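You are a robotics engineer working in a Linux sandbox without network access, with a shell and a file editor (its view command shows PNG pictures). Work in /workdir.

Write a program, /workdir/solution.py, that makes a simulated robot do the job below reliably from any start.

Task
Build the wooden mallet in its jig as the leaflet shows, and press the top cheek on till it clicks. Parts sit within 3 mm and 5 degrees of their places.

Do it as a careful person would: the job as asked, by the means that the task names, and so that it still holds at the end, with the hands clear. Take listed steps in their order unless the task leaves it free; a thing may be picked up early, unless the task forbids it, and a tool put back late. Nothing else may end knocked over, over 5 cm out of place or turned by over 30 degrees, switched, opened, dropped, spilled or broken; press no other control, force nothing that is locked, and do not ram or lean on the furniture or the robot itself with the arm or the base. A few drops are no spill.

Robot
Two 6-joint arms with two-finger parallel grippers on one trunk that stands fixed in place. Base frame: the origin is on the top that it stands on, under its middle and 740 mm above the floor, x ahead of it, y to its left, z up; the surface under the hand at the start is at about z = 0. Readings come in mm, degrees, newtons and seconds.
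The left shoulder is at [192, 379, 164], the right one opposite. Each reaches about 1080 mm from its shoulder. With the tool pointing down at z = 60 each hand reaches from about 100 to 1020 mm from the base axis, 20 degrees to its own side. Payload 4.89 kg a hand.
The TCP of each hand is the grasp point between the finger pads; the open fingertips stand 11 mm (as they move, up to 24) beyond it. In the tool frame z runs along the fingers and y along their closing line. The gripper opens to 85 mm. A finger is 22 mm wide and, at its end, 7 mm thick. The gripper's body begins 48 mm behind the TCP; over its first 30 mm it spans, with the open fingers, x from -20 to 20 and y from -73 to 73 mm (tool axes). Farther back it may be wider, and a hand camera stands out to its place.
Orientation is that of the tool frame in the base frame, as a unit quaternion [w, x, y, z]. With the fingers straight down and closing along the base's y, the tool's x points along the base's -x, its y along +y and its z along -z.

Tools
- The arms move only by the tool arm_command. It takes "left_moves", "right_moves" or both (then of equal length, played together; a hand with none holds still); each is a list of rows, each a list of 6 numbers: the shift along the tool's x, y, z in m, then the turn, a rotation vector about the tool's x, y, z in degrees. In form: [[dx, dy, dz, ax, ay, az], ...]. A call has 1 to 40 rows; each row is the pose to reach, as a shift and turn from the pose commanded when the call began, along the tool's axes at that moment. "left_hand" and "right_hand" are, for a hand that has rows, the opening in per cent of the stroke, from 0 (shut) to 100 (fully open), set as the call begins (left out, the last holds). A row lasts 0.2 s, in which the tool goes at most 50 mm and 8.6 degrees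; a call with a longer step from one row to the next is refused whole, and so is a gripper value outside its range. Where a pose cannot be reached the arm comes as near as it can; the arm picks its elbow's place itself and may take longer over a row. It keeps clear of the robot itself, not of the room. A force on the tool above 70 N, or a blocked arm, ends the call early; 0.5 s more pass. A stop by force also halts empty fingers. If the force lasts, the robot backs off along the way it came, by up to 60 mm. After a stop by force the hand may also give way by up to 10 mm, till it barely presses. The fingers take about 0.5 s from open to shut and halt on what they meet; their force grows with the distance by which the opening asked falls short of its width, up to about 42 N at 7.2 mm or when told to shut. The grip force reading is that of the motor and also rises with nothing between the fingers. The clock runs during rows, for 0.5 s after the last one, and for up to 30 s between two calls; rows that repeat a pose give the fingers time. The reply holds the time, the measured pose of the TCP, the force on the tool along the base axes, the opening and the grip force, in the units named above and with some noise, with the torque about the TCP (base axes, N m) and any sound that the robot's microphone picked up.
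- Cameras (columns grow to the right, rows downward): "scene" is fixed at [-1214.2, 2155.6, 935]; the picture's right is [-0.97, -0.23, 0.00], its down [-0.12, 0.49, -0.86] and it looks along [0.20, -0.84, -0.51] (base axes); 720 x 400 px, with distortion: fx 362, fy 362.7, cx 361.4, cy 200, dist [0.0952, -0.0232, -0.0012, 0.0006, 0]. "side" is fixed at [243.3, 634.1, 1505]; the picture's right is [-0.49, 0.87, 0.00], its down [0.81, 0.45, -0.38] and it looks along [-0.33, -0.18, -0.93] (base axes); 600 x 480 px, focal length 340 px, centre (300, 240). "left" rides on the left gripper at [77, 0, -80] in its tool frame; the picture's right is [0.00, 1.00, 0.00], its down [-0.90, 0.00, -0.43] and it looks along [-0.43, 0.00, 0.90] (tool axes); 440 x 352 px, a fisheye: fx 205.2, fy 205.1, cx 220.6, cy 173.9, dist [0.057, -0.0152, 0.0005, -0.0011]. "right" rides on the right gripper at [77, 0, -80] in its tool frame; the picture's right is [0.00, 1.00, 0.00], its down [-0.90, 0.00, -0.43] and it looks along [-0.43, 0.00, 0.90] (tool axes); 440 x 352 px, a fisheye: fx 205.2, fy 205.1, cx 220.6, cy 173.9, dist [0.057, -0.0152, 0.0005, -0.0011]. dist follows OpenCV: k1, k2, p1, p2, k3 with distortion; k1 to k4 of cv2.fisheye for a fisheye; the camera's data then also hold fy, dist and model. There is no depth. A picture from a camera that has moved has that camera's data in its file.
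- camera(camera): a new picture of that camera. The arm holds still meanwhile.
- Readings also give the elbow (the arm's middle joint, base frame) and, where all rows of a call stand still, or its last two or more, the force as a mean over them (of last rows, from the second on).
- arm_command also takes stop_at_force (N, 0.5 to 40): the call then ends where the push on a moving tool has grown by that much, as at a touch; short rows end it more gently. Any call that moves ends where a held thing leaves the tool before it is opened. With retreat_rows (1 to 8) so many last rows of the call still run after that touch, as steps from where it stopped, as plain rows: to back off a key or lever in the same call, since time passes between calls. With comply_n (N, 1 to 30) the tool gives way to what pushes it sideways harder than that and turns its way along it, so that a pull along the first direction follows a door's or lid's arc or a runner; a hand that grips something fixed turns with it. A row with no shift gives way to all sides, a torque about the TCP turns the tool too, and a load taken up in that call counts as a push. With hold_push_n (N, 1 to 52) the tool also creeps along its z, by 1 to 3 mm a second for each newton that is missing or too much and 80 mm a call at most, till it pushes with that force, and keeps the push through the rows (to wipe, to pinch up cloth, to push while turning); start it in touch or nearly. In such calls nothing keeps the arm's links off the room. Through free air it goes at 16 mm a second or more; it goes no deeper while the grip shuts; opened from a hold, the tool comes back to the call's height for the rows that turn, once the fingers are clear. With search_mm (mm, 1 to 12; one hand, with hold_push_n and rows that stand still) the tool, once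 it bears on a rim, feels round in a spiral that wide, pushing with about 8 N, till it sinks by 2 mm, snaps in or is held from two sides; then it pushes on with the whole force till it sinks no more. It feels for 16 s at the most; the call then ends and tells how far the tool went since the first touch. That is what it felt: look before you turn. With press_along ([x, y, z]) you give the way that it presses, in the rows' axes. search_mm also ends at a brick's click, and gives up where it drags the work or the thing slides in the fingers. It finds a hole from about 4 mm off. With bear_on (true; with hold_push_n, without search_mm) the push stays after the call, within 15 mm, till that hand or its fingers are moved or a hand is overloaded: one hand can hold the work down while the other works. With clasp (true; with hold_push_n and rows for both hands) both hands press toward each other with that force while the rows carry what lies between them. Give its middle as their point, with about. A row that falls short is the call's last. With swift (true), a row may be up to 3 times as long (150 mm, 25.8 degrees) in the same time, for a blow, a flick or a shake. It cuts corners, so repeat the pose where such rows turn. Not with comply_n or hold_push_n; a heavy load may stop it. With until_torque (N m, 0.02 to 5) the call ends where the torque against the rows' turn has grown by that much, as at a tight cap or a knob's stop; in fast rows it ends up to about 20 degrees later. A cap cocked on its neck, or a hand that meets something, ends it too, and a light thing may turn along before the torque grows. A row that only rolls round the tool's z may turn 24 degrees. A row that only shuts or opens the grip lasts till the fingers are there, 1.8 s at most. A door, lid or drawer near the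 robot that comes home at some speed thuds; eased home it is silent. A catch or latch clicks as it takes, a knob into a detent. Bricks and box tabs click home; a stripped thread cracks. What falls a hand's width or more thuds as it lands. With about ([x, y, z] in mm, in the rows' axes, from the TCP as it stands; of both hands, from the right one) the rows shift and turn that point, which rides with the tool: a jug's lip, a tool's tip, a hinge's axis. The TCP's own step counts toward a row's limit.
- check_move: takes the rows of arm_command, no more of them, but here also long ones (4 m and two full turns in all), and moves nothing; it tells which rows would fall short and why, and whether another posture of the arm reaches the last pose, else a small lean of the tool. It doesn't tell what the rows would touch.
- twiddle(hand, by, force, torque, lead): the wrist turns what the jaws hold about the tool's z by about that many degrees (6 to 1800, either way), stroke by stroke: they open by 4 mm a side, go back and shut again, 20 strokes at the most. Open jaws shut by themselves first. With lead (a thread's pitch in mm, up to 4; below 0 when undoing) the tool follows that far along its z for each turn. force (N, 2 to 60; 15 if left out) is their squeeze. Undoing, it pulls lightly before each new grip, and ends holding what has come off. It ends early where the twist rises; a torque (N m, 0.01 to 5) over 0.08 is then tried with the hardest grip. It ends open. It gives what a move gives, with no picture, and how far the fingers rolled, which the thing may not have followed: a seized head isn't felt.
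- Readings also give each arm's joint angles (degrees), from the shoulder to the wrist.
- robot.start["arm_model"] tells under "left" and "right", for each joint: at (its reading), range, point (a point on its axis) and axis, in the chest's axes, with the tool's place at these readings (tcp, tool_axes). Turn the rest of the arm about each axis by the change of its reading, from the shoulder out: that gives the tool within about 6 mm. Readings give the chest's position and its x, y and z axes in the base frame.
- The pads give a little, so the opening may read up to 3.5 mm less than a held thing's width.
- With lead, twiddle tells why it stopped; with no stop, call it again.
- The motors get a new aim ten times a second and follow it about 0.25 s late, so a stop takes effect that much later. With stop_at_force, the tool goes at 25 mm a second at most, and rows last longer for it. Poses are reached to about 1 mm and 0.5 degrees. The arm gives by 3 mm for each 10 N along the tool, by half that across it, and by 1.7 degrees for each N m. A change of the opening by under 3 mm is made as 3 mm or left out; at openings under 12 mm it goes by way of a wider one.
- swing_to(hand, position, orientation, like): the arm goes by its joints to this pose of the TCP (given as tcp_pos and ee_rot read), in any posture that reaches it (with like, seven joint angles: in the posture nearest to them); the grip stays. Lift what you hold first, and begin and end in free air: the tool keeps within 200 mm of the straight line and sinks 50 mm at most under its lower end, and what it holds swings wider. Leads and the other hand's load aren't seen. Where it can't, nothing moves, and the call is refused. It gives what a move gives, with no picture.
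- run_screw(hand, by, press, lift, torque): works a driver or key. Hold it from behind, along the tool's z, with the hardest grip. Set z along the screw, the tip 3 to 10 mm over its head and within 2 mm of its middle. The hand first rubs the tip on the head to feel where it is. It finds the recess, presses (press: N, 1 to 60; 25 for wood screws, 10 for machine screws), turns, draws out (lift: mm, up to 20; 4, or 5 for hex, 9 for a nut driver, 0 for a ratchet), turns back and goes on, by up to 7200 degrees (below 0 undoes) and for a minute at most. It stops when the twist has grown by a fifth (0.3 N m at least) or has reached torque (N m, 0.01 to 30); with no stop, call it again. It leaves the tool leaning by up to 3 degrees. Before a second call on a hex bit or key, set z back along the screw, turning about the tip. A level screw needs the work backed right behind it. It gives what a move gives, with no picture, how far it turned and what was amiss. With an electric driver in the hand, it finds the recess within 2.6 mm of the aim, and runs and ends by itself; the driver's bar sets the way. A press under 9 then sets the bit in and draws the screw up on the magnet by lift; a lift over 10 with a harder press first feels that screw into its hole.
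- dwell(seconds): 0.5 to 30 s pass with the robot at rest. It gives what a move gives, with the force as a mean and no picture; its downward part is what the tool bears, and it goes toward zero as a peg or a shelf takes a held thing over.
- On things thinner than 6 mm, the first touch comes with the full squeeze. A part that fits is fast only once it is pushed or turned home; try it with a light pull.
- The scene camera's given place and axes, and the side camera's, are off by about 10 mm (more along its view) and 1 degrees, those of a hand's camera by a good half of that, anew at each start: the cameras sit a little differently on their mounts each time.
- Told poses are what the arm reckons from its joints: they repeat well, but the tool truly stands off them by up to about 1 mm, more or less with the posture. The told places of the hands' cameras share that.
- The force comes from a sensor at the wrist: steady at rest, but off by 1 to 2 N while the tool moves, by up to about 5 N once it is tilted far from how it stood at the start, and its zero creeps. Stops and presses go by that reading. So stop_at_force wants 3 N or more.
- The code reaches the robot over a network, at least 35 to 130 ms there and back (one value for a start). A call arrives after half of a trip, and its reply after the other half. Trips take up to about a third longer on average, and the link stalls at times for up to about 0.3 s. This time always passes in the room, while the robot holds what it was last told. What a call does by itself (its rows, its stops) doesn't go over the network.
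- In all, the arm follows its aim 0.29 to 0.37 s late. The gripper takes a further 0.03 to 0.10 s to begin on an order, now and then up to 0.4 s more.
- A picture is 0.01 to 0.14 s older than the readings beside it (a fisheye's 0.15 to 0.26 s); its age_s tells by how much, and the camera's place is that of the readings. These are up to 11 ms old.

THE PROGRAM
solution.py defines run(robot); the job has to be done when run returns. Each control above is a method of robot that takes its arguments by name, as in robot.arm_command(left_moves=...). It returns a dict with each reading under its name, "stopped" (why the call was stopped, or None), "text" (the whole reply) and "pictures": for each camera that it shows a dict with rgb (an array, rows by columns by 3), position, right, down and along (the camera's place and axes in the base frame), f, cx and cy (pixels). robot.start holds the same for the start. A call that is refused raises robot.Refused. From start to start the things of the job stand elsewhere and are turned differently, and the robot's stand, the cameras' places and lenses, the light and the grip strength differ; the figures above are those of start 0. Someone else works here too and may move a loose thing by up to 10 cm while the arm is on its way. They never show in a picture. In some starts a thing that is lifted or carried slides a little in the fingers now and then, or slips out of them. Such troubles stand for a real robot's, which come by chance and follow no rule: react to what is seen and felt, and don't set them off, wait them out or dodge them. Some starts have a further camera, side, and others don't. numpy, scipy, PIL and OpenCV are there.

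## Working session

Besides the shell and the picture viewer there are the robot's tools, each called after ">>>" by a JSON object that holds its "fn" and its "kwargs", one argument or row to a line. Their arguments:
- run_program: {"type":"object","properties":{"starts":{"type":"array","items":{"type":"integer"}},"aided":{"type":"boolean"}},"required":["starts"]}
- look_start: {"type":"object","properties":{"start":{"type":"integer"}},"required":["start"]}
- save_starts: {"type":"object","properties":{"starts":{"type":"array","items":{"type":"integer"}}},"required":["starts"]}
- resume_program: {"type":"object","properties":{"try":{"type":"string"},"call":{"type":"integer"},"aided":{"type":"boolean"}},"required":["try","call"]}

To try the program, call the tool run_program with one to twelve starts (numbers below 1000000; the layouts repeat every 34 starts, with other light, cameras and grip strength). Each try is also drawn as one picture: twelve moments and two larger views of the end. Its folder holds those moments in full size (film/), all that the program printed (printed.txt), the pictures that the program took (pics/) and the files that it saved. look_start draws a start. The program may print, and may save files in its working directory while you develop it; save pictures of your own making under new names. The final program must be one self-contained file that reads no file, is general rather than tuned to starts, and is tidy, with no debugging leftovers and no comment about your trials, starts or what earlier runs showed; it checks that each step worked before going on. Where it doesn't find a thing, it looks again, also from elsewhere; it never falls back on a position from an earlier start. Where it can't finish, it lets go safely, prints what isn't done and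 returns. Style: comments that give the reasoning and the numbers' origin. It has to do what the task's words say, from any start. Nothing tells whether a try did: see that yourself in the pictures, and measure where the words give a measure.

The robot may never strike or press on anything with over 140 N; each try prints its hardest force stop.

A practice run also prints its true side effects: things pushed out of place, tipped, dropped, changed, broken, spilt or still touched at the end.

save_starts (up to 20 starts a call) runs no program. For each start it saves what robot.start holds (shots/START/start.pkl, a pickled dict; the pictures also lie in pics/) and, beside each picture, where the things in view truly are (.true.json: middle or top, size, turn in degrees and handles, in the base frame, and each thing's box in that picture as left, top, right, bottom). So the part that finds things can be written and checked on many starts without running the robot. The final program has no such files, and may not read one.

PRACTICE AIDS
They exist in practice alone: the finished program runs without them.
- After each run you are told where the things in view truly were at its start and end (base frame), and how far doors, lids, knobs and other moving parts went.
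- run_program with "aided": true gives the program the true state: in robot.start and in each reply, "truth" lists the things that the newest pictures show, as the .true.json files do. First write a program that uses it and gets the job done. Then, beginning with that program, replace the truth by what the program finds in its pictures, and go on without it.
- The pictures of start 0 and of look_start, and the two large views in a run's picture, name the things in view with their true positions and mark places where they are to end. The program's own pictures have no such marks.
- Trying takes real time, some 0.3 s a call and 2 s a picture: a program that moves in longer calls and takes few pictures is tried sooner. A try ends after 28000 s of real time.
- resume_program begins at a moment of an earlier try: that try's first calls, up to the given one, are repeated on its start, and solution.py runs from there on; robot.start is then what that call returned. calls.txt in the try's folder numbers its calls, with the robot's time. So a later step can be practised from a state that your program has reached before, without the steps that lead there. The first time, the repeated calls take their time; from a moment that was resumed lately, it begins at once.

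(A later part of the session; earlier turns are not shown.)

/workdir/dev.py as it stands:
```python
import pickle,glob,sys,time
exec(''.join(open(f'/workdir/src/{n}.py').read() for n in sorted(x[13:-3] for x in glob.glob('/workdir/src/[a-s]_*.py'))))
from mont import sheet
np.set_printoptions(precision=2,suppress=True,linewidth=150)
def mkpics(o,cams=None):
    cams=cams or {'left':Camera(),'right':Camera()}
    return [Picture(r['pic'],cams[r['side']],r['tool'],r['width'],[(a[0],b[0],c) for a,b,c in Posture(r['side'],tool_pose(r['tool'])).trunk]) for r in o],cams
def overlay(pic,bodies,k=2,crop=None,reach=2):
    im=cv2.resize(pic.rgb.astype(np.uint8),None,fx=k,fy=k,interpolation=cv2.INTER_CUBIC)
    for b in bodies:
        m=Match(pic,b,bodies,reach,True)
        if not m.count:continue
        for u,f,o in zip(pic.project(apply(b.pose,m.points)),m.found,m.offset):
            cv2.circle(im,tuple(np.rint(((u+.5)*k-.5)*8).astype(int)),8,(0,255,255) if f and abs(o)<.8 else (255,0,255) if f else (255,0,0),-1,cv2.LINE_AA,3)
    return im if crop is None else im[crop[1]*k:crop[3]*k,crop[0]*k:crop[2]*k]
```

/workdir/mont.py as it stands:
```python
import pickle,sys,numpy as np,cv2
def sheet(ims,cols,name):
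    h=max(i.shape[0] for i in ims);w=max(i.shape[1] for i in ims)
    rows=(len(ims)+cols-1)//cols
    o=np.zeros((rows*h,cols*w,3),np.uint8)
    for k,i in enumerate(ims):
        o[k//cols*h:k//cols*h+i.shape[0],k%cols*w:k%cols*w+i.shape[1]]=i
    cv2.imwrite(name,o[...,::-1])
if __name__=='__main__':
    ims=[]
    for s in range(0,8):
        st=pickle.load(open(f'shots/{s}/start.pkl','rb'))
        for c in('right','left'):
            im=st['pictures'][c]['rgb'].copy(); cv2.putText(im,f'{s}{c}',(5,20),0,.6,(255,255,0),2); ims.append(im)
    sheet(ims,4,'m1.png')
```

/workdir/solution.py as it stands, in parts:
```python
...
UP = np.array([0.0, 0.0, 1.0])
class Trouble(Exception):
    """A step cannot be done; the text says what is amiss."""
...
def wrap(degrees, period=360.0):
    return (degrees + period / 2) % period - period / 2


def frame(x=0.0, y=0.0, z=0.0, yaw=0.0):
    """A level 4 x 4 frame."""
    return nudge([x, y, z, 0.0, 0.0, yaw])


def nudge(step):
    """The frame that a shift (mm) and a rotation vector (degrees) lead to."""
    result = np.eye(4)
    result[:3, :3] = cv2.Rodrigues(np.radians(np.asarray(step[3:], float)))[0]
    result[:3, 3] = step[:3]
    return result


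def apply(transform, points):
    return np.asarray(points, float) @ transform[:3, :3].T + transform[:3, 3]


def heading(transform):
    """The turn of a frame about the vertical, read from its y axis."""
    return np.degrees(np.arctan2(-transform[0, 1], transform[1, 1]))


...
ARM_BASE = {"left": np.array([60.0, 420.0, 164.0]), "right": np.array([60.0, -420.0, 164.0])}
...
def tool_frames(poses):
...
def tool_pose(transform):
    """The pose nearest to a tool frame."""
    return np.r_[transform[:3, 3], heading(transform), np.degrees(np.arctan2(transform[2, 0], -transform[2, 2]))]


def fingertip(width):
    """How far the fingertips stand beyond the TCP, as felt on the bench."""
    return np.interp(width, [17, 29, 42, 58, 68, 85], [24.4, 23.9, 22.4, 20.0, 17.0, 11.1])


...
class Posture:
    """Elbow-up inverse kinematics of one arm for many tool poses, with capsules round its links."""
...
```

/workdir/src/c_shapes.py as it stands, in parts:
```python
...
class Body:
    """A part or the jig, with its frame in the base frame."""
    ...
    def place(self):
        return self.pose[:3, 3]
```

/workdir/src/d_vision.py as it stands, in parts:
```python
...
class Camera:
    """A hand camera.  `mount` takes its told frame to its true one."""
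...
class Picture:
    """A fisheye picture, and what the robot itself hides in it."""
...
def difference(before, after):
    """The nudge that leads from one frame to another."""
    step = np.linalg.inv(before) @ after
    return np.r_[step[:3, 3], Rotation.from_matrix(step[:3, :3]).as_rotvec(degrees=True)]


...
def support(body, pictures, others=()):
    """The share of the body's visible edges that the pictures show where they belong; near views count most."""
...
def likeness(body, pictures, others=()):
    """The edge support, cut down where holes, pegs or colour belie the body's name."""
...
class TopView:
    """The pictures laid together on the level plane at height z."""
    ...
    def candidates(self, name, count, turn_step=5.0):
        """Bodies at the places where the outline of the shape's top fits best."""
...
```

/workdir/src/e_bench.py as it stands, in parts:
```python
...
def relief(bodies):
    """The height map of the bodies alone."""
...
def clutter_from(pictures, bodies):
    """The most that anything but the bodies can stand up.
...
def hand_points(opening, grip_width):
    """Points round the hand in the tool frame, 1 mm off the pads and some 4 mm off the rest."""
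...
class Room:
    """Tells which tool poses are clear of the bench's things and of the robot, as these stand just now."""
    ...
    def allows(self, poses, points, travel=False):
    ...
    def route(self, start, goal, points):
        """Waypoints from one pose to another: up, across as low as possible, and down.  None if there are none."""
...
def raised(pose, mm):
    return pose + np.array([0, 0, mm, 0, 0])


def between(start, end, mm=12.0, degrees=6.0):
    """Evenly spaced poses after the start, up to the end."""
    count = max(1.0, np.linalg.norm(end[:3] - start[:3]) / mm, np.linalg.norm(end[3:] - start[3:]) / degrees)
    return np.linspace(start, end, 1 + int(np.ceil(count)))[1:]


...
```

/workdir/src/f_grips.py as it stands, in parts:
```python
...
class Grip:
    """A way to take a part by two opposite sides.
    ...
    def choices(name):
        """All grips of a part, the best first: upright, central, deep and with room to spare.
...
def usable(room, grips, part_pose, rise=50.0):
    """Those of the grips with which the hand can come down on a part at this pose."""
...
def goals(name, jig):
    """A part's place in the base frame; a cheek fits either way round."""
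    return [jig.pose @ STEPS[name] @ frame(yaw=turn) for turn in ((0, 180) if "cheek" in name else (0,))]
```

```bash
cd /workdir && cat > src/g_arm.py <<'E'


# ---------------------------------------------------------------------------
# Moving

class Arm:
    """One arm, its latest readings, and its camera."""

    def __init__(self, robot, side):
        self.robot, self.side, self.camera = robot, side, Camera()
        self.read(robot.start)

    def read(self, reply):
        w, x, y, z = reply[f"{self.side}_ee_rot"]
        self.tool = frame(*reply[f"{self.side}_tcp_pos"])
        self.tool[:3, :3] = Rotation.from_quat([x, y, z, w]).as_matrix()
        self.width = reply[f"{self.side}_width"]
        self.force = np.array(reply[f"{self.side}_contact_force"])
        self.stopped, self.text = reply.get("stopped"), reply.get("text", "")
        self.reply = reply  # DEV

    @property
    def pose(self):
        return tool_pose(self.tool)

    @property
    def links(self):
        return [(start[0], end[0], radius) for start, end, radius in Posture(self.side, self.pose).links]

    def play(self, poses, **options):
        """Runs through the poses, one a row, till the end or a stop.  Returns whether it got there."""
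        for first in range(0, len(poses), 40):
            rows = np.array([difference(self.tool, tool) for tool in tool_frames(poses[first:first + 40])])
            rows[:, :3] /= 1000
            self.read(self.robot.arm_command(**{f"{self.side}_moves": rows.tolist()}, **options))
            if self.stopped:
                log("   stopped:", self.stopped, self.pose, self.force)  # DEV
                return False
        return True

    def follow(self, waypoints, mm=36.0, **options):
        """Goes along the waypoints in rows of at most so many mm and 7 degrees, then rests for two rows."""
        poses = [self.pose]
        poses[0][3] = waypoints[0][3] - wrap(waypoints[0][3] - poses[0][3])
        for waypoint in waypoints:
            if abs(waypoint - poses[-1]).max() > 1e-6:
                poses += [*between(poses[-1], waypoint, mm, 7.0)]
        return self.play(poses[1:] + 2 * poses[-1:], **options)

    def align(self, pose):
        """Comes within 0.15 mm and 0.12 degrees of a pose close by; one move lands up to 1 mm off."""
        for _ in range(4):
            miss = difference(self.tool, tool_frames(pose))
            log("   align", miss)  # DEV
            if (abs(miss[:3]).max() < 0.15 and abs(miss[3:]).max() < 0.12) or not self.follow([pose], 10):
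                break

    def set_fingers(self, opening):
        self.play(3 * [self.pose], **{f"{self.side}_hand": float(np.clip(opening / 0.85, 0, 100))})

    def picture(self, other_links=()):
        reply = self.robot.camera(camera=self.side)
        picture = Picture(reply["pictures"][self.side], self.camera, self.tool, self.width, [*self.links[:3], *other_links])
        picture.truth = reply.get("truth")  # DEV
        return picture
E
cat > src/h_build.py <<'E'


# ---------------------------------------------------------------------------
# The job

# Out of the other arm's way, and above everything on the bench.
PARKED = {"left": np.array([-250.0, 740, 400, 150, 0]), "right": np.array([430.0, -330, 380, 0, 0])}
# Views of the bench from above its tallest things; the two by the wall look down along the leaflets' faces.
SURVEY = np.array([[400, 800, 330, 30, 25], [486, 550, 330, 0, 25], [610, 580, 330, -120, 0],
                   [486, 300, 330, 0, 25], [610, 200, 330, 140, 0], [450, 30, 330, -20, 25]], float)
BENCH = ((-20, 620), (-300, 980))
RISE = 60.0  # the hand comes down from this far over a grip: the fingertips then clear the pegs
SURE = 0.6  # true fits reach a likeness of 0.75 to 0.95, false ones stay under 0.5


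class Builder:
    def __init__(self, robot):
        self.left, self.right = Arm(robot, "left"), Arm(robot, "right")
        self.bodies = {}
        self.clutter = np.full(CELLS.shape[:2], TALLEST, np.float32)
        self.held = None  # (arm, body, the body's frame in the tool's)

    # -- getting about

    def other(self, arm):
        return self.right if arm is self.left else self.left

    def others(self, *names):
        return [body for name, body in self.bodies.items() if name not in names]

    def room(self, arm, without=None):
        """The room that the arm has once the other one is parked."""
        parked = Posture(self.other(arm).side, PARKED[self.other(arm).side]).links
        return Room(arm.side, self.clutter, self.others(without, self.held and self.held[1].name), parked)

    def outline(self, arm):
        """Points round the hand and what it holds, in the tool frame."""
        points = hand_points(arm.width, arm.width)
        if self.held:
            _, body, in_hand = self.held
            points = np.vstack([points, apply(in_hand, body.shape.rim[::2] * [1, 1, 0] + UP)])
        return points

    def travel(self, arm, goal):
        """Goes to the pose by a clear way.  Returns False if there is none."""
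        way = self.room(arm).route(arm.pose, goal, self.outline(arm))
        if way is None:
            log("   no way", arm.pose, goal)  # DEV
            return False
        arm.follow(way)
        return True

    def snap(self, arm):
        picture = arm.picture(self.other(arm).links)
        if self.held:
            self.held[1].pose = arm.tool @ self.held[2]
        dump(self, arm, picture)  # DEV
        return picture

    def view(self, arm, point, distance, yaw, tilt=25.0, keep_tilt=False):
        """A picture with the point in the free field ahead of the fingers, from as near the wished pose as can be."""
        wishes = itertools.product((1, 1.2, 1.5, 1.9), (0, 20, -20, 45, -45, 75, -75, 110, -110, 150, -150),
                                   (tilt,) if keep_tilt else (tilt, 40, 25, 10, 0))
        wishes = np.array(sorted(wishes, key=lambda w: 100 * w[0] + abs(w[1]) / 2 + abs(w[2] - tilt)))
        poses = np.c_[np.zeros((len(wishes), 3)), yaw + wishes[:, 1], wishes[:, 2]]
        # From the camera's place in the tool frame, 8 degrees off its axis.
        aims = [77, 0, -80] + distance * wishes[:, :1] * [-0.30, 0, 0.954]
        poses[:, :3] = point - (tool_frames(poses)[:, :3, :3] @ aims[..., None])[..., 0]
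        for pose in poses[self.room(arm).allows(poses, self.outline(arm), travel=True)][:8]:
            if self.travel(arm, pose):
                return self.snap(arm)
        raise Trouble("no place to look from")

    # -- finding things

    def survey(self):
        for arm in (self.left, self.right):
            arm.follow([raised(arm.pose, max(0, 340 - arm.pose[2]))])
        self.right.follow([PARKED["right"]])
        arm, pictures = self.left, []
        for pose in SURVEY:
            if self.travel(arm, pose):
                pictures.append(self.snap(arm))
        trials = []
        for jig in TopView(pictures, BOARD_TOP, BENCH, 5).candidates("jig", 2, turn_step=3):
            arm.camera.mount = np.eye(4)
            fit([jig], pictures, (9, 7, 5, 3, 2, 1.5), camera=arm.camera)
            trials.append((support(jig, pictures), jig, arm.camera.mount))
        score, jig, arm.camera.mount = max(trials, key=lambda trial: trial[0])
        log("jig", score, jig.place, heading(jig.pose), difference(np.eye(4), arm.camera.mount))  # DEV
        self.bodies["jig"] = jig
        self.recognise(pictures, list(STEPS), BENCH)
        self.clutter = clutter_from(pictures, self.bodies.values())
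        for y, yaw, tilt in ((-200, -70, 20), (-120, 0, 25), (0, -60, 10), (0, 10, 25), (0, 80, 10)):
            pictures.append(self.view(arm, apply(jig.pose, [0, y, BOARD_TOP]), 180, yaw, tilt))
        fit([jig], pictures, (4, 3, 2, 1.5, 1.5), others=self.others("jig"), camera=arm.camera)
        log("jig", support(jig, pictures), jig.place, heading(jig.pose), difference(np.eye(4), arm.camera.mount))  # DEV

    def recognise(self, pictures, names, area):
        """Enters those of the named parts that the pictures show lying in the area."""
        top, known, trials = TopView(pictures, THICK, area, 2), self.others(*names), []
        for name in names:
            for body in top.candidates(name, 8 if "block" in name else 5):
                fit([body], pictures, (5, 3, 2, 1.5), others=known)
                trials.append((likeness(body, pictures, known), body))
        for score, body in sorted(trials, key=lambda trial: -trial[0]):
            overlap = (relief([body]) > 0) & (relief(known) > 0)
            if score > SURE and body.name not in [b.name for b in known] and overlap.sum() * CELL ** 2 < 300:
                log("  ", body.name, round(score, 2), body.place, heading(body.pose))  # DEV
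                self.bodies[body.name] = body
                known.append(body)

    def locate(self, arm, name):
        body = self.bodies[name]
        if name == "handle":
            spots = [(0, 90, THICK), (0, -90, THICK)]
        else:
            spots = [(0, 0, THICK)]
        pictures = []
        for spot in spots:
            point = apply(body.pose, spot)
            bearing = np.degrees(np.arctan2(*(point - ARM_BASE[arm.side])[1::-1]))
            pictures.append(self.view(arm, point, 190, bearing))
        fit([body], pictures, (6, 4, 3, 2, 1.5), others=self.others(name))
        log("located", name, likeness(body, pictures, self.others(name)), body.place, heading(body.pose))  # DEV
        return pictures

    # -- handling

    def plan(self, name):
        body, jig = self.bodies[name], self.bodies["jig"]
        picks = usable(self.room(self.left), Grip.choices(name), body.pose)
        room = self.room(self.left, without=name)
        direct = [(grip, goal) for goal in goals(name, jig) for grip in usable(room, picks, goal) if grip.firm]
        return min(direct, key=lambda plan: plan[0].cost)

    def take(self, arm, body, grip, pictures):
        self.travel(arm, raised(grip.at(body.pose), RISE))
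        arm.set_fingers(grip.opening)
        picture = self.snap(arm)
        fit([body], [picture] + (pictures if body.name == "handle" else []), (3, 2, 1.5), others=self.others(body.name))
        log("over", body.name, support(body, [picture], self.others(body.name)), body.place, heading(body.pose), arm.width)  # DEV
        pose = grip.at(body.pose)
        arm.follow([raised(pose, 25)])
        arm.follow([pose], 10, stop_at_force=8)
        arm.align(pose)
        arm.set_fingers(0)
        log("gripped", arm.width, arm.force, arm.pose - pose)  # DEV
        self.held = (arm, body, np.linalg.inv(arm.tool) @ body.pose)
        arm.follow([raised(arm.pose, 25)], 10)
        self.check_hold()

    def check_hold(self):
        arm, body, in_hand = self.held
        picture = self.snap(arm)
        fit([body], [picture], (4, 3, 2, 1.5), play=np.array([3, 3, 3, 2, 2, 2]), others=self.others(body.name))
        now = np.linalg.inv(arm.tool) @ body.pose
        log("in hand", support(body, [picture], self.others(body.name)), difference(in_hand, now), arm.width, arm.force)  # DEV
        self.held = (arm, body, now)
        return picture

    def build_in(self, name):
        arm = self.left
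        pictures = self.locate(arm, name)
        body, jig = self.bodies[name], self.bodies["jig"]
        grip, goal = self.plan(name)
        log("grip", tool_pose(grip.tool), grip.opening)  # DEV
        self.take(arm, body, grip, pictures)
        pose = grip.at(goal)
        picture = self.view(arm, apply(jig.pose, [goal[0, 3] - jig.place[0], 0, goal[2, 3]]), 190, pose[3], pose[4], keep_tilt=True)
        names = {"pegged cheek": ["jig"], "far block": ["pegged cheek"], "near block": ["pegged cheek"]}.get(name, ["far block", "near block"])
        marks = [Body(n, self.bodies[n].pose) for n in names]
        fit(marks, [picture], (3, 2, 1.5), others=self.others(*names))
        for mark in marks:
            log("mark", mark.name, support(mark, [picture], self.others(mark.name)), mark.place, heading(mark.pose))  # DEV
        if len(marks) == 1:
            centre, yaw = marks[0].place, heading(marks[0].pose)
        else:
            line = marks[0].place - marks[1].place
            centre, yaw = (marks[0].place + marks[1].place) / 2, np.degrees(np.arctan2(line[1], line[0]))
        head = frame(*centre[:2], 0, heading(jig.pose) + wrap(yaw - heading(jig.pose), 180))
        goal = head @ np.linalg.inv(jig.pose) @ goal
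        entry = {"pegged cheek": 8, "handle": THICK, "top cheek": 11}.get(name, 30)
        aim = goal @ frame(0, 6, 0) if name == "handle" else goal
        self.travel(arm, raised(tool_pose(aim @ np.linalg.inv(self.held[2])), entry + 8))
        self.check_hold()
        pose = tool_pose(aim @ np.linalg.inv(self.held[2]))
        arm.align(raised(pose, entry + 2))
        arm.follow([raised(pose, -3)], 4, stop_at_force=12)
        log("down", arm.pose - pose, arm.force, arm.text[-200:])  # DEV
        self.snap(arm)
        if name == "handle":
            arm.follow([arm.pose + np.r_[(goal - aim)[:3, 3], 0, 0] + [0, 0, 0.5, 0, 0]], 3, stop_at_force=8)
            log("slid", arm.pose - pose, arm.force)  # DEV
        arm.set_fingers(grip.width + 10)
        self.held, body.pose = None, goal
        arm.follow([raised(arm.pose, RISE)], 15)
        picture = self.snap(arm)
        fit([body], [picture], (3, 2, 1.5), others=self.others(name))
        log("placed", support(body, [picture], self.others(name)), difference(goal, body.pose))  # DEV
        arm.set_fingers(85)

    def press(self):
        arm, cheek = self.left, self.bodies["top cheek"]
        arm.set_fingers(0)
        for tilt in (0, 8, 15, 20):
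            tool = tool_frames([0, 0, 0, 0, tilt])
            tip = apply(cheek.pose, [0, 0, THICK])
            pose = np.r_[tip - apply(tool, [-11 * (tilt > 0), 0, fingertip(0)]), 0, tilt]
            if self.room(arm, "top cheek").allows([pose, raised(pose, 40)], self.outline(arm)).all():
                break
        self.travel(arm, raised(pose, 30))
        arm.follow([raised(pose, -3)], 5, stop_at_force=5)
        log("touch", arm.pose - pose, arm.force)  # DEV
        for force in (10, 20, 35, 50):
            arm.play(10 * [arm.pose], hold_push_n=force, press_along=(-UP @ arm.tool[:3, :3]).tolist())
            log("press", force, arm.pose - pose, arm.force, arm.text)  # DEV
        arm.follow([raised(pose, 60)], 15)
        arm.set_fingers(85)
        self.view(arm, cheek.place, 200, 0)
        self.view(arm, cheek.place, 200, 60, 0)


def run(robot):
    builder = Builder(robot)
    builder.survey()
    for name in STEPS:
        builder.build_in(name)
    builder.press()
    leaflet_views(builder)  # DEV
E
cat > src/z_dev.py <<'E'


import pickle as _pk
np.set_printoptions(precision=2, suppress=True, linewidth=200)
_shots = []
def log(*a):
    print(*[round(float(x), 2) if isinstance(x, (float, np.floating)) else x for x in a], flush=True)
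def dump(b, arm, p):
    _shots.append(dict(side=arm.side, rgb=p.rgb.astype(np.uint8), focal=p.focal, centre=p.centre, dist=p.distortion, told=p.told, tool=p.tool, width=arm.width, links=p.links,
                       mount=arm.camera.mount.copy(), bodies={k: v.pose.copy() for k, v in b.bodies.items()}, held=b.held and b.held[1].name, truth=p.truth))
    _pk.dump(_shots[-1], open(f'shot{len(_shots)-1:03d}.pkl', 'wb'))
    print(f'   [shot {len(_shots)-1}]', flush=True)
def leaflet_views(b):
    a = b.left
    b.travel(a, np.array([400, 208, 330, 0, 0.]))
    for q in ([440, 208, 90, 0, -25], [465, 208, 60, 0, -45], [480, 208, 40, 0, -55]):
        pass
E
cat > mk.sh <<'E'
#!/bin/bash
# mk.sh -> development build; mk.sh final -> without the development lines
cd /workdir
if [ "$1" = final ]; then cat src/[a-s]_*.py | grep -v '# DEV$' > solution.py; else cat src/[a-s]_*.py src/z_dev.py > solution.py; fi
python3 -m py_compile solution.py && wc -l solution.py
E
chmod +x mk.sh; ./mk.sh
```

```text
1102 solution.py
```

>>> {"fn": "run_program", "kwargs": {
  "starts": [0],
  "aided": true
}}

```text
start 0: the program ran to its end; ended at 290 s after 182 calls; force stops 0; side effects: none; picture: runs/008_start0/film.png
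truly, at the start (base frame, mm): pegged mallet cheek middle [215.0, 729.0, 25.0], turned -34.0 degrees; mallet core block middle [373.0, 687.0, 10.0], turned -104.0 degrees; mallet core block middle [428.0, 239.0, 10.0], turned -117.0 degrees; mallet handle middle [441.0, 454.0, 9.0], turned -81.0 degrees; smooth mallet cheek middle [181.0, 176.0, 10.0], turned 1.0 degrees; new sanding sleeve middle [260.0, 75.0, 38.0], turned -90.0 degrees; spindle knob middle [290.0, -245.0, 166.0], turned -90.0 degrees; drum washer middle [290.0, -245.0, 149.0], turned -90.0 degrees; sander leaflet middle [599.0, -245.0, 133.0], turned -90.0 degrees; worn sanding sleeve middle [290.0, -245.0, 106.0], turned -90.0 degrees; spindle sanding machine middle [291.0, -245.0, 85.0], turned -90.0 degrees; mallet leaflet middle [601.0, 365.0, 133.0], turned -90.0 degrees
truly, at the end (base frame, mm): pegged mallet cheek middle [272.0, 566.0, 37.0], turned -90.0 degrees; mallet core block middle [311.0, 566.0, 41.0], turned -90.0 degrees; mallet core block middle [233.0, 566.0, 41.0], turned -90.0 degrees; mallet handle middle [271.0, 452.0, 40.0], turned -90.0 degrees; smooth mallet cheek middle [272.0, 566.0, 60.0], turned -90.0 degrees; spindle knob middle [290.0, -245.0, 166.0], turned -90.0 degrees; drum washer middle [290.0, -245.0, 149.0], turned -90.0 degrees; worn sanding sleeve middle [290.0, -245.0, 106.0], turned -90.0 degrees; sander leaflet middle [599.0, -245.0, 133.0], turned -90.0 degrees; new sanding sleeve middle [260.0, 75.0, 38.0], turned -90.0 degrees; mallet leaflet middle [601.0, 365.0, 133.0], turned -90.0 degrees; spindle sanding machine middle [291.0, -245.0, 85.0], turned -90.0 degrees
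t_grasp_force: 32.1
left_joint angles: [-65.1, -30.8, 0.0, 150.2, 119.2, 90.2, -65.1]
left_elbow: [-25.0, 219.9, 529.1]
right_tcp_pos: [430.4, -330.1, 379.6]
right_ee_rot: [0.0, 0.0, 1.0, 0.001]
right_contact_force: [-0.5, -0.4, 0.3]
right_mean force: [-0.34, -0.11, 0.35]
right_wrist_torque: [0.06, -0.05, -0.02]
right_width: 85.1
right_grasp_force: 0.1
right_joint angles: [-6.9, -18.0, 0.0, 100.2, 82.2, 90.0, -7.0]
right_elbow: [-69.9, -396.9, 567.9]
left joints allow a turn about the tool's z of: [110.0, -240.0]
chest position: [0.1, 0.1, 163.9]
chest axes: [[1.0, 0.0, 0.0002], [0.0, 1.0, 0.0004], [-0.0002, -0.0004, 1.0]]
press 35 [ 0.23  0.19 -0.3   0.    0.23] [-5.9 -8.6 35.6] t: 274.2
left_tcp_pos: [274.2, 566.0, 93.1]
left_ee_rot: [-0.002, 0.0, 1.0, -0.001]
left_contact_force: [-5.9, -8.6, 35.6]
left_mean force: [-5.99, -8.54, 34.33]
left_wrist_torque: [-0.26, 0.04, 0.04]
left_width: 0.0
left_grasp_force: 31.7
left_joint angles: [-65.2, -30.7, 0.0, 150.4, 119.5, 90.2, -65.2]
left_elbow: [-25.0, 219.9, 529.1]
right_tcp_pos: [430.4, -330.1, 379.6]
right_ee_rot: [0.001, 0.0, 1.0, 0.001]
right_contact_force: [-0.5, -0.1, 0.3]
right_mean force: [-0.35, -0.11, 0.35]
right_wrist_torque: [0.01, -0.06, -0.02]
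right_width: 85.1
right_grasp_force: 0.2
right_joint angles: [-6.9, -18.0, 0.0, 100.2, 82.2, 90.0, -7.0]
right_elbow: [-69.9, -396.9, 567.9]
left joints allow a turn about the tool's z of: [110.0, -240.0]
chest position: [0.1, -0.0, 163.9]
chest axes: [[1.0, 0.0, 0.0003], [0.0, 1.0, 0.0007], [-0.0003, -0.0007, 1.0]]
heard: snap
press 50 [ 0.53 -0.01 -0.4   0.11  0.23] [ -7.2 -12.3  49.6] t: 276.9
left_tcp_pos: [274.5, 565.8, 93.0]
left_ee_rot: [-0.002, -0.001, 1.0, 0.003]
left_contact_force: [-7.2, -12.3, 49.6]
left_mean force: [-7.76, -12.29, 49.3]
left_wrist_torque: [-0.33, 0.13, 0.03]
left_width: 0.0
left_grasp_force: 32.0
left_joint angles: [-64.9, -30.8, 0.0, 150.6, 120.0, 90.4, -64.9]
left_elbow: [-25.8, 220.1, 529.0]
right_tcp_pos: [430.3, -330.2, 379.5]
right_ee_rot: [0.001, 0.0, 1.0, 0.001]
right_contact_force: [-0.2, -0.6, 0.3]
right_mean force: [-0.32, -0.12, 0.34]
right_wrist_torque: [0.08, -0.01, -0.02]
right_width: 85.1
right_grasp_force: 0.0
right_joint angles: [-6.9, -18.0, 0.0, 100.2, 82.2, 90.0, -7.0]
right_elbow: [-69.9, -396.9, 567.9]
left joints allow a turn about the tool's z of: [110.0, -240.0]
chest position: [-0.0, -0.0, 163.9]
chest axes: [[1.0, 0.0, 0.0005], [0.0, 1.0, 0.0009], [-0.0005, -0.0009, 1.0]]
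   [shot 47]
   [shot 48]
```

```bash
cd /workdir && grep -v -E '^(left|right|chest)' runs/008_start0/printed.txt | grep -v '\[shot' | cut -c1-150 | awk '/align/{n++; if(n>14) next} {print}'
```

```text
jig 0.94 [272.92 565.92  -0.  ] 0.09 [ 2.85 -0.1  17.2  -0.51 -0.27 -0.15]
   handle 0.91 [442.52 454.76  -0.  ] 9.37
   near block 0.89 [424.   242.15  -0.  ] -27.26
   far block 0.86 [379.11 686.7   -0.  ] -14.11
   pegged cheek 0.81 [215.65 729.45  -0.  ] 56.23
   top cheek 0.7 [181.98 176.85  -0.  ] 90.89
jig 0.88 [272.68 565.75  -0.  ] 0.05 [ 1.02 -0.65 17.36 -0.55 -0.13 -0.1 ]
located pegged cheek 0.9 [215.41 728.91  -0.  ] 56.24
grip [ 0.  0. 23. -0.  0.] 72.0
over pegged cheek 0.88 [214.97 729.13  -0.  ] 56.09 72.3
   align [-0.04 -0.18 -0.3   0.04  0.41 -0.3 ]
   align [ 0.16 -0.07 -0.4   0.01 -0.26  0.11]
   align [ 0.35  0.04  0.6   0.01 -0.26  0.11]
   align [ 0.09  0.21 -0.4   0.03  0.67  0.11]
gripped 58.1 [ 0.2 -1.3  5.5] [ 0.23  0.07  0.7  -0.4   0.1 ]
in hand 0.7 [ 0.82 -0.34 -1.44 -0.4  -0.11 -0.21] 58.1 [ 0.3 -0.5 -1.3]
mark jig 0.92 [272.48 565.93  -0.  ] -0.02
in hand 0.59 [-0.72  0.04  1.72  0.64  0.28 -0.22] 58.1 [ 0.2 -0.4 -0.4]
   align [0.13 0.13 7.07 0.23 0.16 0.09]
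   align [ 0.    0.36 -0.23  0.11 -0.42 -0.36]
   align [ 0.    0.17  0.57 -0.34  0.27  0.21]
   align [ 0.5  -0.63 -0.03  0.23  0.16  0.21]
   stopped: stopped in row 6 (left hand): the force on the tool changed by as much as was asked; the commanded pose now lies on the row's line, as far
down [-0.3  -0.66  0.17 -0.02 -0.16] [-0.2 -0.3 -0.1] 0.0], [0.0, 1.0, 0.0], [0.0, 0.0, 1.0]]
stopped in row 6 (left hand): the force on the tool changed by as much as was asked; the commanded pose now lies on the row's line, as far along as th
placed 0.64 [ 0.04 -0.07 -0.    0.    0.    0.33]
located far block 0.97 [379.07 686.26  -0.  ] -14.13
grip [-4.6  0.  23.  -0.   0. ] 72.0
over far block 0.95 [379.28 686.09   0.  ] -14.13 71.9
   align [-0.01  0.02 -0.1  -0.37 -0.19 -0.  ]
   align [-0.09  0.14 -0.1   0.34 -0.04 -0.  ]
   align [-0.11  0.04 -0.1  -0.2   0.26 -0.  ]
   align [-0.06  0.24 -0.1   0.34 -0.04 -0.  ]
gripped 58.1 [0.2 0.1 0.6] [ 0.78  0.08  0.1  -0.    0.11]
in hand 0.98 [-0.4   0.53  0.62  0.34  0.04  0.02] 58.1 [-0.1  0.  -0.2]
mark pegged cheek 0.68 [272.61 565.82  12.  ] 0.34
in hand 0.88 [ 0.1   0.04  0.08  0.3  -0.05  0.13] 58.1 [ 0.3 -0.2 -0.2]
   align [-0.16 -0.28  6.5   0.11  0.01 -0.07]
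   align [ 0.05  1.04  0.11  0.11  0.01 -0.07]
   stopped: stopped in row 11 (left hand): the force on the tool changed by as much as was asked; the commanded pose now lies on the row's line, as fa
down [-0.75 -0.04  0.6  -0.3   0.11] [ 0.1 -0.1  0.8] .0], [0.0, 1.0, 0.0], [0.0, 0.0, 1.0]]
stopped in row 11 (left hand): the force on the tool changed by as much as was asked; the commanded pose now lies on the row's line, as far along as t
placed 0.89 [-0.67 -0.02  0.    0.   -0.   -0.32]
located near block 0.97 [423.75 241.89  -0.  ] -27.5
grip [ 6.37  0.   24.34 -0.    8.  ] 72.0
over near block 0.98 [423.54 241.86  -0.  ] -27.45 71.9
gripped 58.1 [ 0.3  0.1 -0.2] [-0.09 -0.12  0.66  0.18 -0.07]
in hand 0.98 [0.21 0.49 0.83 0.17 0.03 0.09] 58.1 [ 0.5 -0.3 -0.4]
mark pegged cheek 0.79 [272.07 566.06  12.  ] 0.13
in hand 0.89 [ 0.42 -0.72 -0.58 -0.07  0.02 -0.03] 58.1 [0.9 0.2 0.3]
   stopped: stopped in row 11 (left hand): the force on the tool changed by as much as was asked; the commanded pose now lies on the row's line, as fa
down [-0.05  0.22  0.14 -0.37  0.14] [ 0.7 -0.5  1.2] .0], [0.0, 1.0, 0.0], [0.0, 0.0, 1.0]]
stopped in row 11 (left hand): the force on the tool changed by as much as was asked; the commanded pose now lies on the row's line, as far along as t
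placed 0.95 [-0.43  0.26  0.    0.   -0.   -0.41]
located handle 0.91 [442.1  454.66  -0.  ] 9.24
grip [ 0.    7.47 29.35 90.   25.  ] 42.05
over handle 0.93 [442.08 454.97  -0.  ] 9.27 41.6
gripped 28.7 [ 0.4 -1.6  0.6] [ 0.52  0.85 -0.14 -0.07 -0.34]
in hand 0.97 [ 1.04 -0.32 -0.43 -0.21  0.14  0.09] 28.7 [ 0.2 -1.6 -0.5]
mark far block 0.82 [317.84 566.64  31.  ] -0.33
mark near block 0.82 [226.38 566.53  31.  ] 0.09
in hand 0.95 [ 0.19 -0.49 -2.02  0.17  0.04  0.05] 28.7 [ 0.7 -1.6 -0.5]
down [-0.28  0.5  -2.45 -0.16 -0.2 ] [ 1.  -1.1  1.7] 7.0]
slid [-0.48 -5.4  -2.45 -0.18 -0.28] [ 0.4 -0.6  1.1]
placed 0.92 [-0.27  1.64 -0.    0.   -0.   -0.31]
located top cheek 0.98 [181.19 175.95  -0.  ] 90.65
grip [ 0.  0. 23. -0.  0.] 72.0
over top cheek 0.95 [181.14 176.49   0.  ] 90.57 72.3
gripped 58.1 [-1.   0.4  1.9] [ 0.36  0.31  0.1   0.08 -0.33]
in hand 0.72 [ 1.49 -0.4   0.67  0.21  0.08  0.07] 58.1 [-0.1 -0.1 -1.2]
mark far block 0.0 [316.94 566.07  31.  ] 0.02
mark near block 0.85 [226.58 566.31  31.  ] -0.11
in hand 0.66 [ 0.23  0.01  0.4  -0.06 -0.12 -0.03] 58.1 [ 0.4 -0.2 -0.6]
   stopped: stopped in row 3 (left hand): the force on the tool changed by as much as was asked; the commanded pose now lies on the row's line, as far
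down [ 1.04  0.42 10.97  0.23 -0.06] [ 0.2 -0.8  0.7] 0.0], [0.0, 1.0, 0.0], [0.0, 0.0, 1.0]]
stopped in row 3 (left hand): the force on the tool changed by as much as was asked; the commanded pose now lies on the row's line, as far along as th
placed 0.5 [ 2.21 -0.37  0.    0.   -0.    0.01]
   stopped: stopped in row 8 (left hand): the force on the tool changed by as much as was asked; the commanded pose now lies on the row's line, as far
touch [ 0.03  0.09  1.1  -0.    0.34] [0.4 0.2 2. ]
press 10 [0.13 0.29 0.8  0.11 0.34] [-1.  -1.9  9.1] t: 268.7
press 20 [0.23 0.29 0.6  0.11 0.34] [-2.8 -5.  20.7] t: 271.4
press 35 [ 0.23  0.19 -0.3   0.    0.23] [-5.9 -8.6 35.6] t: 274.2
heard: snap
press 50 [ 0.53 -0.01 -0.4   0.11  0.23] [ -7.2 -12.3  49.6] t: 276.9
```

View /workdir/runs/008_start0/film.png

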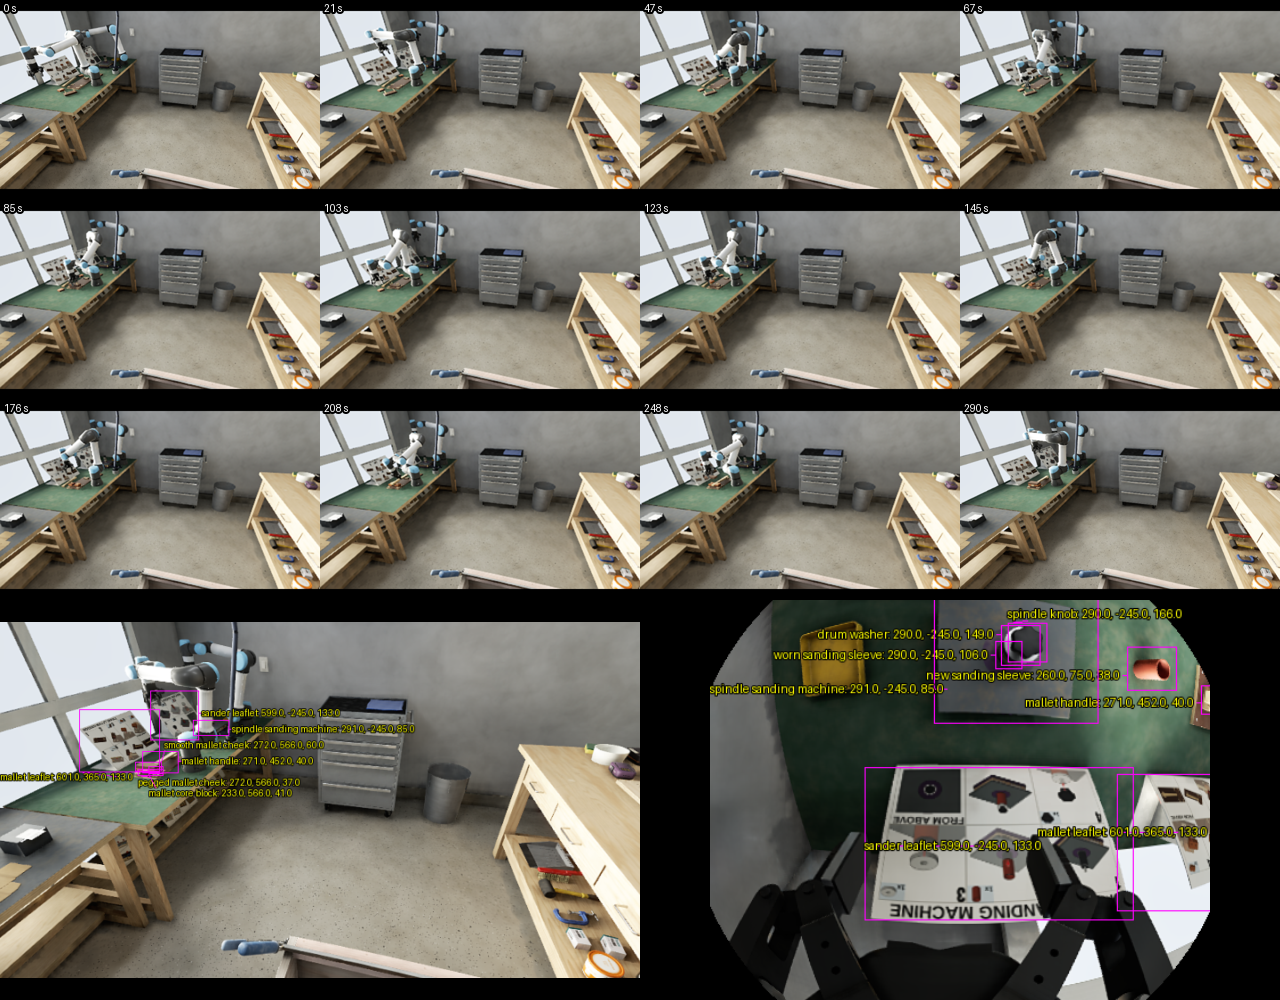

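```bash
cd /workdir && cat >> dev.py <<'E'
def load(run,k):
    d=pickle.load(open(f'/workdir/runs/{run}/shot{k:03d}.pkl','rb'));cam=Camera();cam.mount=d['mount']
    T=d['told'];p=Picture(dict(rgb=d['rgb'],f=d['focal'][0],fy=d['focal'][1],cx=d['centre'][0],cy=d['centre'][1],dist=d['dist'],right=T[:3,0],down=T[:3,1],along=T[:3,2],position=T[:3,3]),cam,d['tool'],d['width'],d['links'])
    p.width=d['width'];p.held=d['held'];p.truth=d['truth']
    return p,{n:Body(n,q) for n,q in d['bodies'].items()}
def show(run,ks,cols=3,k=1,crop=None,ov=True,name='m1.png'):
    ims=[]
    for i in ks:
        p,B=load(run,i);im=overlay(p,list(B.values()) if ov else [],k,crop).copy();cv2.putText(im,str(i),(5,20),0,.6,(255,255,0),2);ims.append(im)
    sheet(ims,cols,name)
E
grep -E 'shot|^(in hand|mark|placed|over)' runs/008_start0/printed.txt | tr '\n' ' ' | sed 's/\[shot/\n/g' | cut -c1-40 | tr '\n' ';' | tr -s ' '; python3 -c "
from dev import *
show('008_start0',[13,14,15,17,21,22,37,38,43,44,45,46],3,2,(110,80,330,280),False)"
```

```text
 ; 0] ; 1] ; 2] ; 3] ; 4] ; 5] ; 6] ; 7] ; 8] ; 9] ; 10] ; 11] ; 12] over pegged cheek 0.88 [214.97 729.; 13] in hand 0.7 [ 0.82 -0.34 -1.44 -0.4; 14] mark jig 0.92 [272.48 565.93 -0. ; 15] in hand 0.59 [-0.72 0.04 1.72 0.; 16] ; 17] placed 0.64 [ 0.04 -0.07 -0. 0. ; 18] ; 19] over far block 0.95 [379.28 686.09 ; 20] in hand 0.98 [-0.4 0.53 0.62 0.; 21] mark pegged cheek 0.68 [272.61 565.; 22] in hand 0.88 [ 0.1 0.04 0.08 0.; 23] ; 24] placed 0.89 [-0.67 -0.02 0. 0. ; 25] ; 26] over near block 0.98 [423.54 241.86; 27] in hand 0.98 [0.21 0.49 0.83 0.17 0; 28] mark pegged cheek 0.79 [272.07 566.; 29] in hand 0.89 [ 0.42 -0.72 -0.58 -0.; 30] ; 31] placed 0.95 [-0.43 0.26 0. 0. ; 32] ; 33] ; 34] over handle 0.93 [442.08 454.97 -0; 35] in hand 0.97 [ 1.04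 -0.32 -0.43 -0.; 36] mark far block 0.82 [317.84 566.64 ; 37] in hand 0.95 [ 0.19 -0.49 -2.02 0.; 38] ; 39] placed 0.92 [-0.27 1.64 -0. 0. ; 40] ; 41] over top cheek 0.95 [181.14 176.49 ; 42] in hand 0.72 [ 1.49 -0.4 0.67 0.; 43] mark far block 0.0 [316.94 566.07 ; 44] in hand 0.66 [ 0.23 0.01 0.4 -0.; 45] ; 46] placed 0.5 [ 2.21 -0.37 0. 0. ; 47] ; 48] ;
```

View /workdir/m1.png

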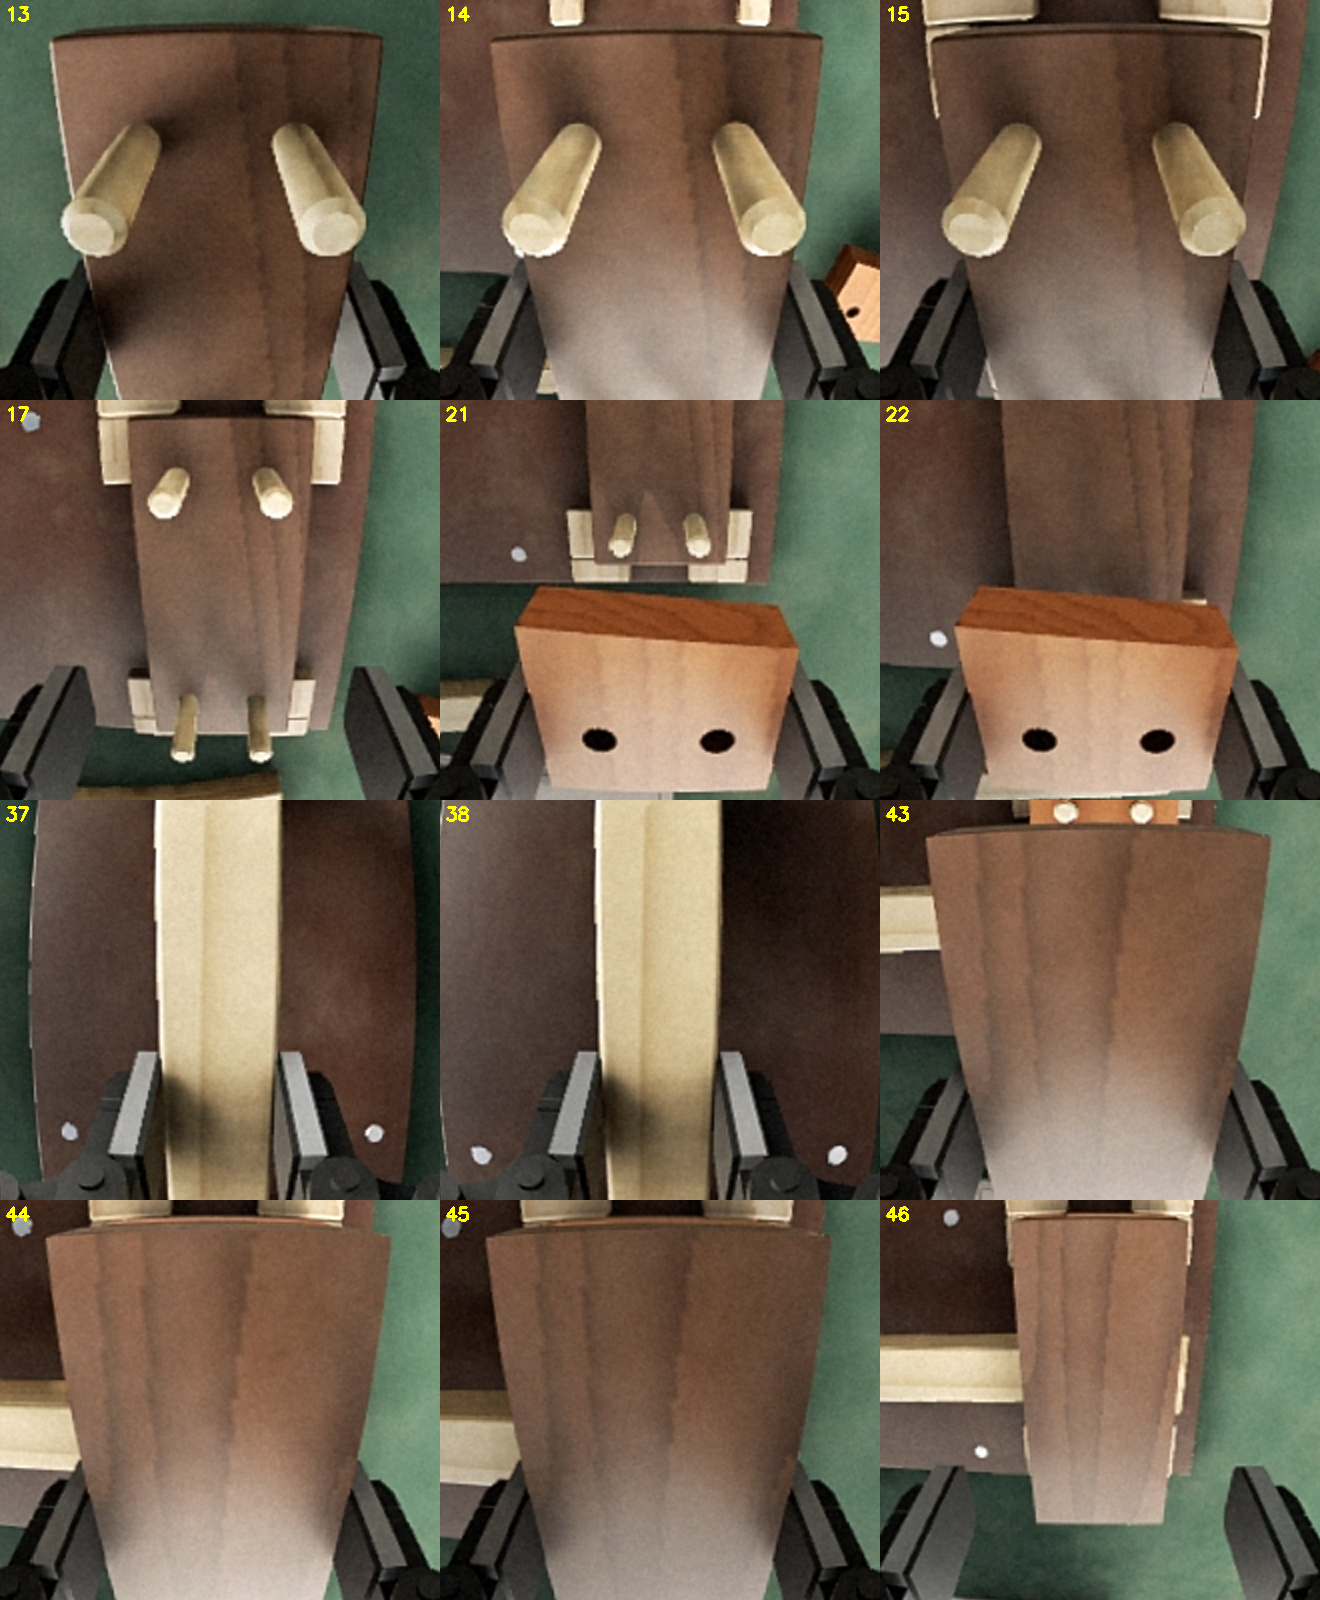

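```bash
cd /workdir && tail -3 runs/008_start0/calls.txt | cut -c1-200; grep -m1 -A1 'stopped: ' runs/008_start0/printed.txt | head -1 | cut -c1-600; cat src/[a-s]_*.py src/z_dev.py > solution.py; cat >> solution.py <<'E'
def run(robot):
    b=Builder.__new__(Builder);b.bodies={};b.held=None
    r=robot.dwell(seconds=0.5);robot.start.update({k:v for k,v in r.items() if k!='pictures'})
    a=b.left=Arm(robot,'left');b.right=Arm(robot,'right')
    a.follow([raised(a.pose,60)]);a.follow([np.array([400,300,200,0,15.])])
    T=a.tool.copy();C=np.eye(4)
    def mv(d,n=3,**kw):
        nonlocal C
        rows=[list(np.array(d,float)*min(1,(k+1)/(n-2))*[.001,.001,.001,1,1,1]) for k in range(n)]
        a.read(robot.arm_command(left_moves=rows,**kw));C=C@nudge(d);print(d,difference(T@C,a.tool),a.force)
    for k in range(4):mv([0]*6)
    for k in range(2):a.read(robot.dwell(seconds=0.5));print('dwell',difference(T@C,a.tool))
    for k in range(4):mv([0,.3,0,0,0,0])
    for k in range(4):mv([0,0,10,0,0,0],4)
    for k in range(4):mv([0,0,-10,0,0,0],4,stop_at_force=10)
    a.set_fingers(0)
    a.follow([np.array([450,160,150,-90,25.])])
    for q in ([465,160,45,-90,25],[472,165,35,-90,25],[472,180,35,-90,25],[472,150,35,-90,25],[470,165,35,-60,20]):
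        a.follow([np.array(q,float)],15,stop_at_force=5);b.snap(a)
    a.follow([np.array([430,160,150,-90,25.])])
E
```

```text
180 285.6 s arm_command
181 285.6 s camera
182 290.0 s arm_command
   stopped: stopped in row 6 (left hand): the force on the tool changed by as much as was asked; the commanded pose now lies on the row's line, as far along as the tool got [272.2  565.5   35.6   -0.    -0.23] [-0.2 -0.3 -0.1]
```

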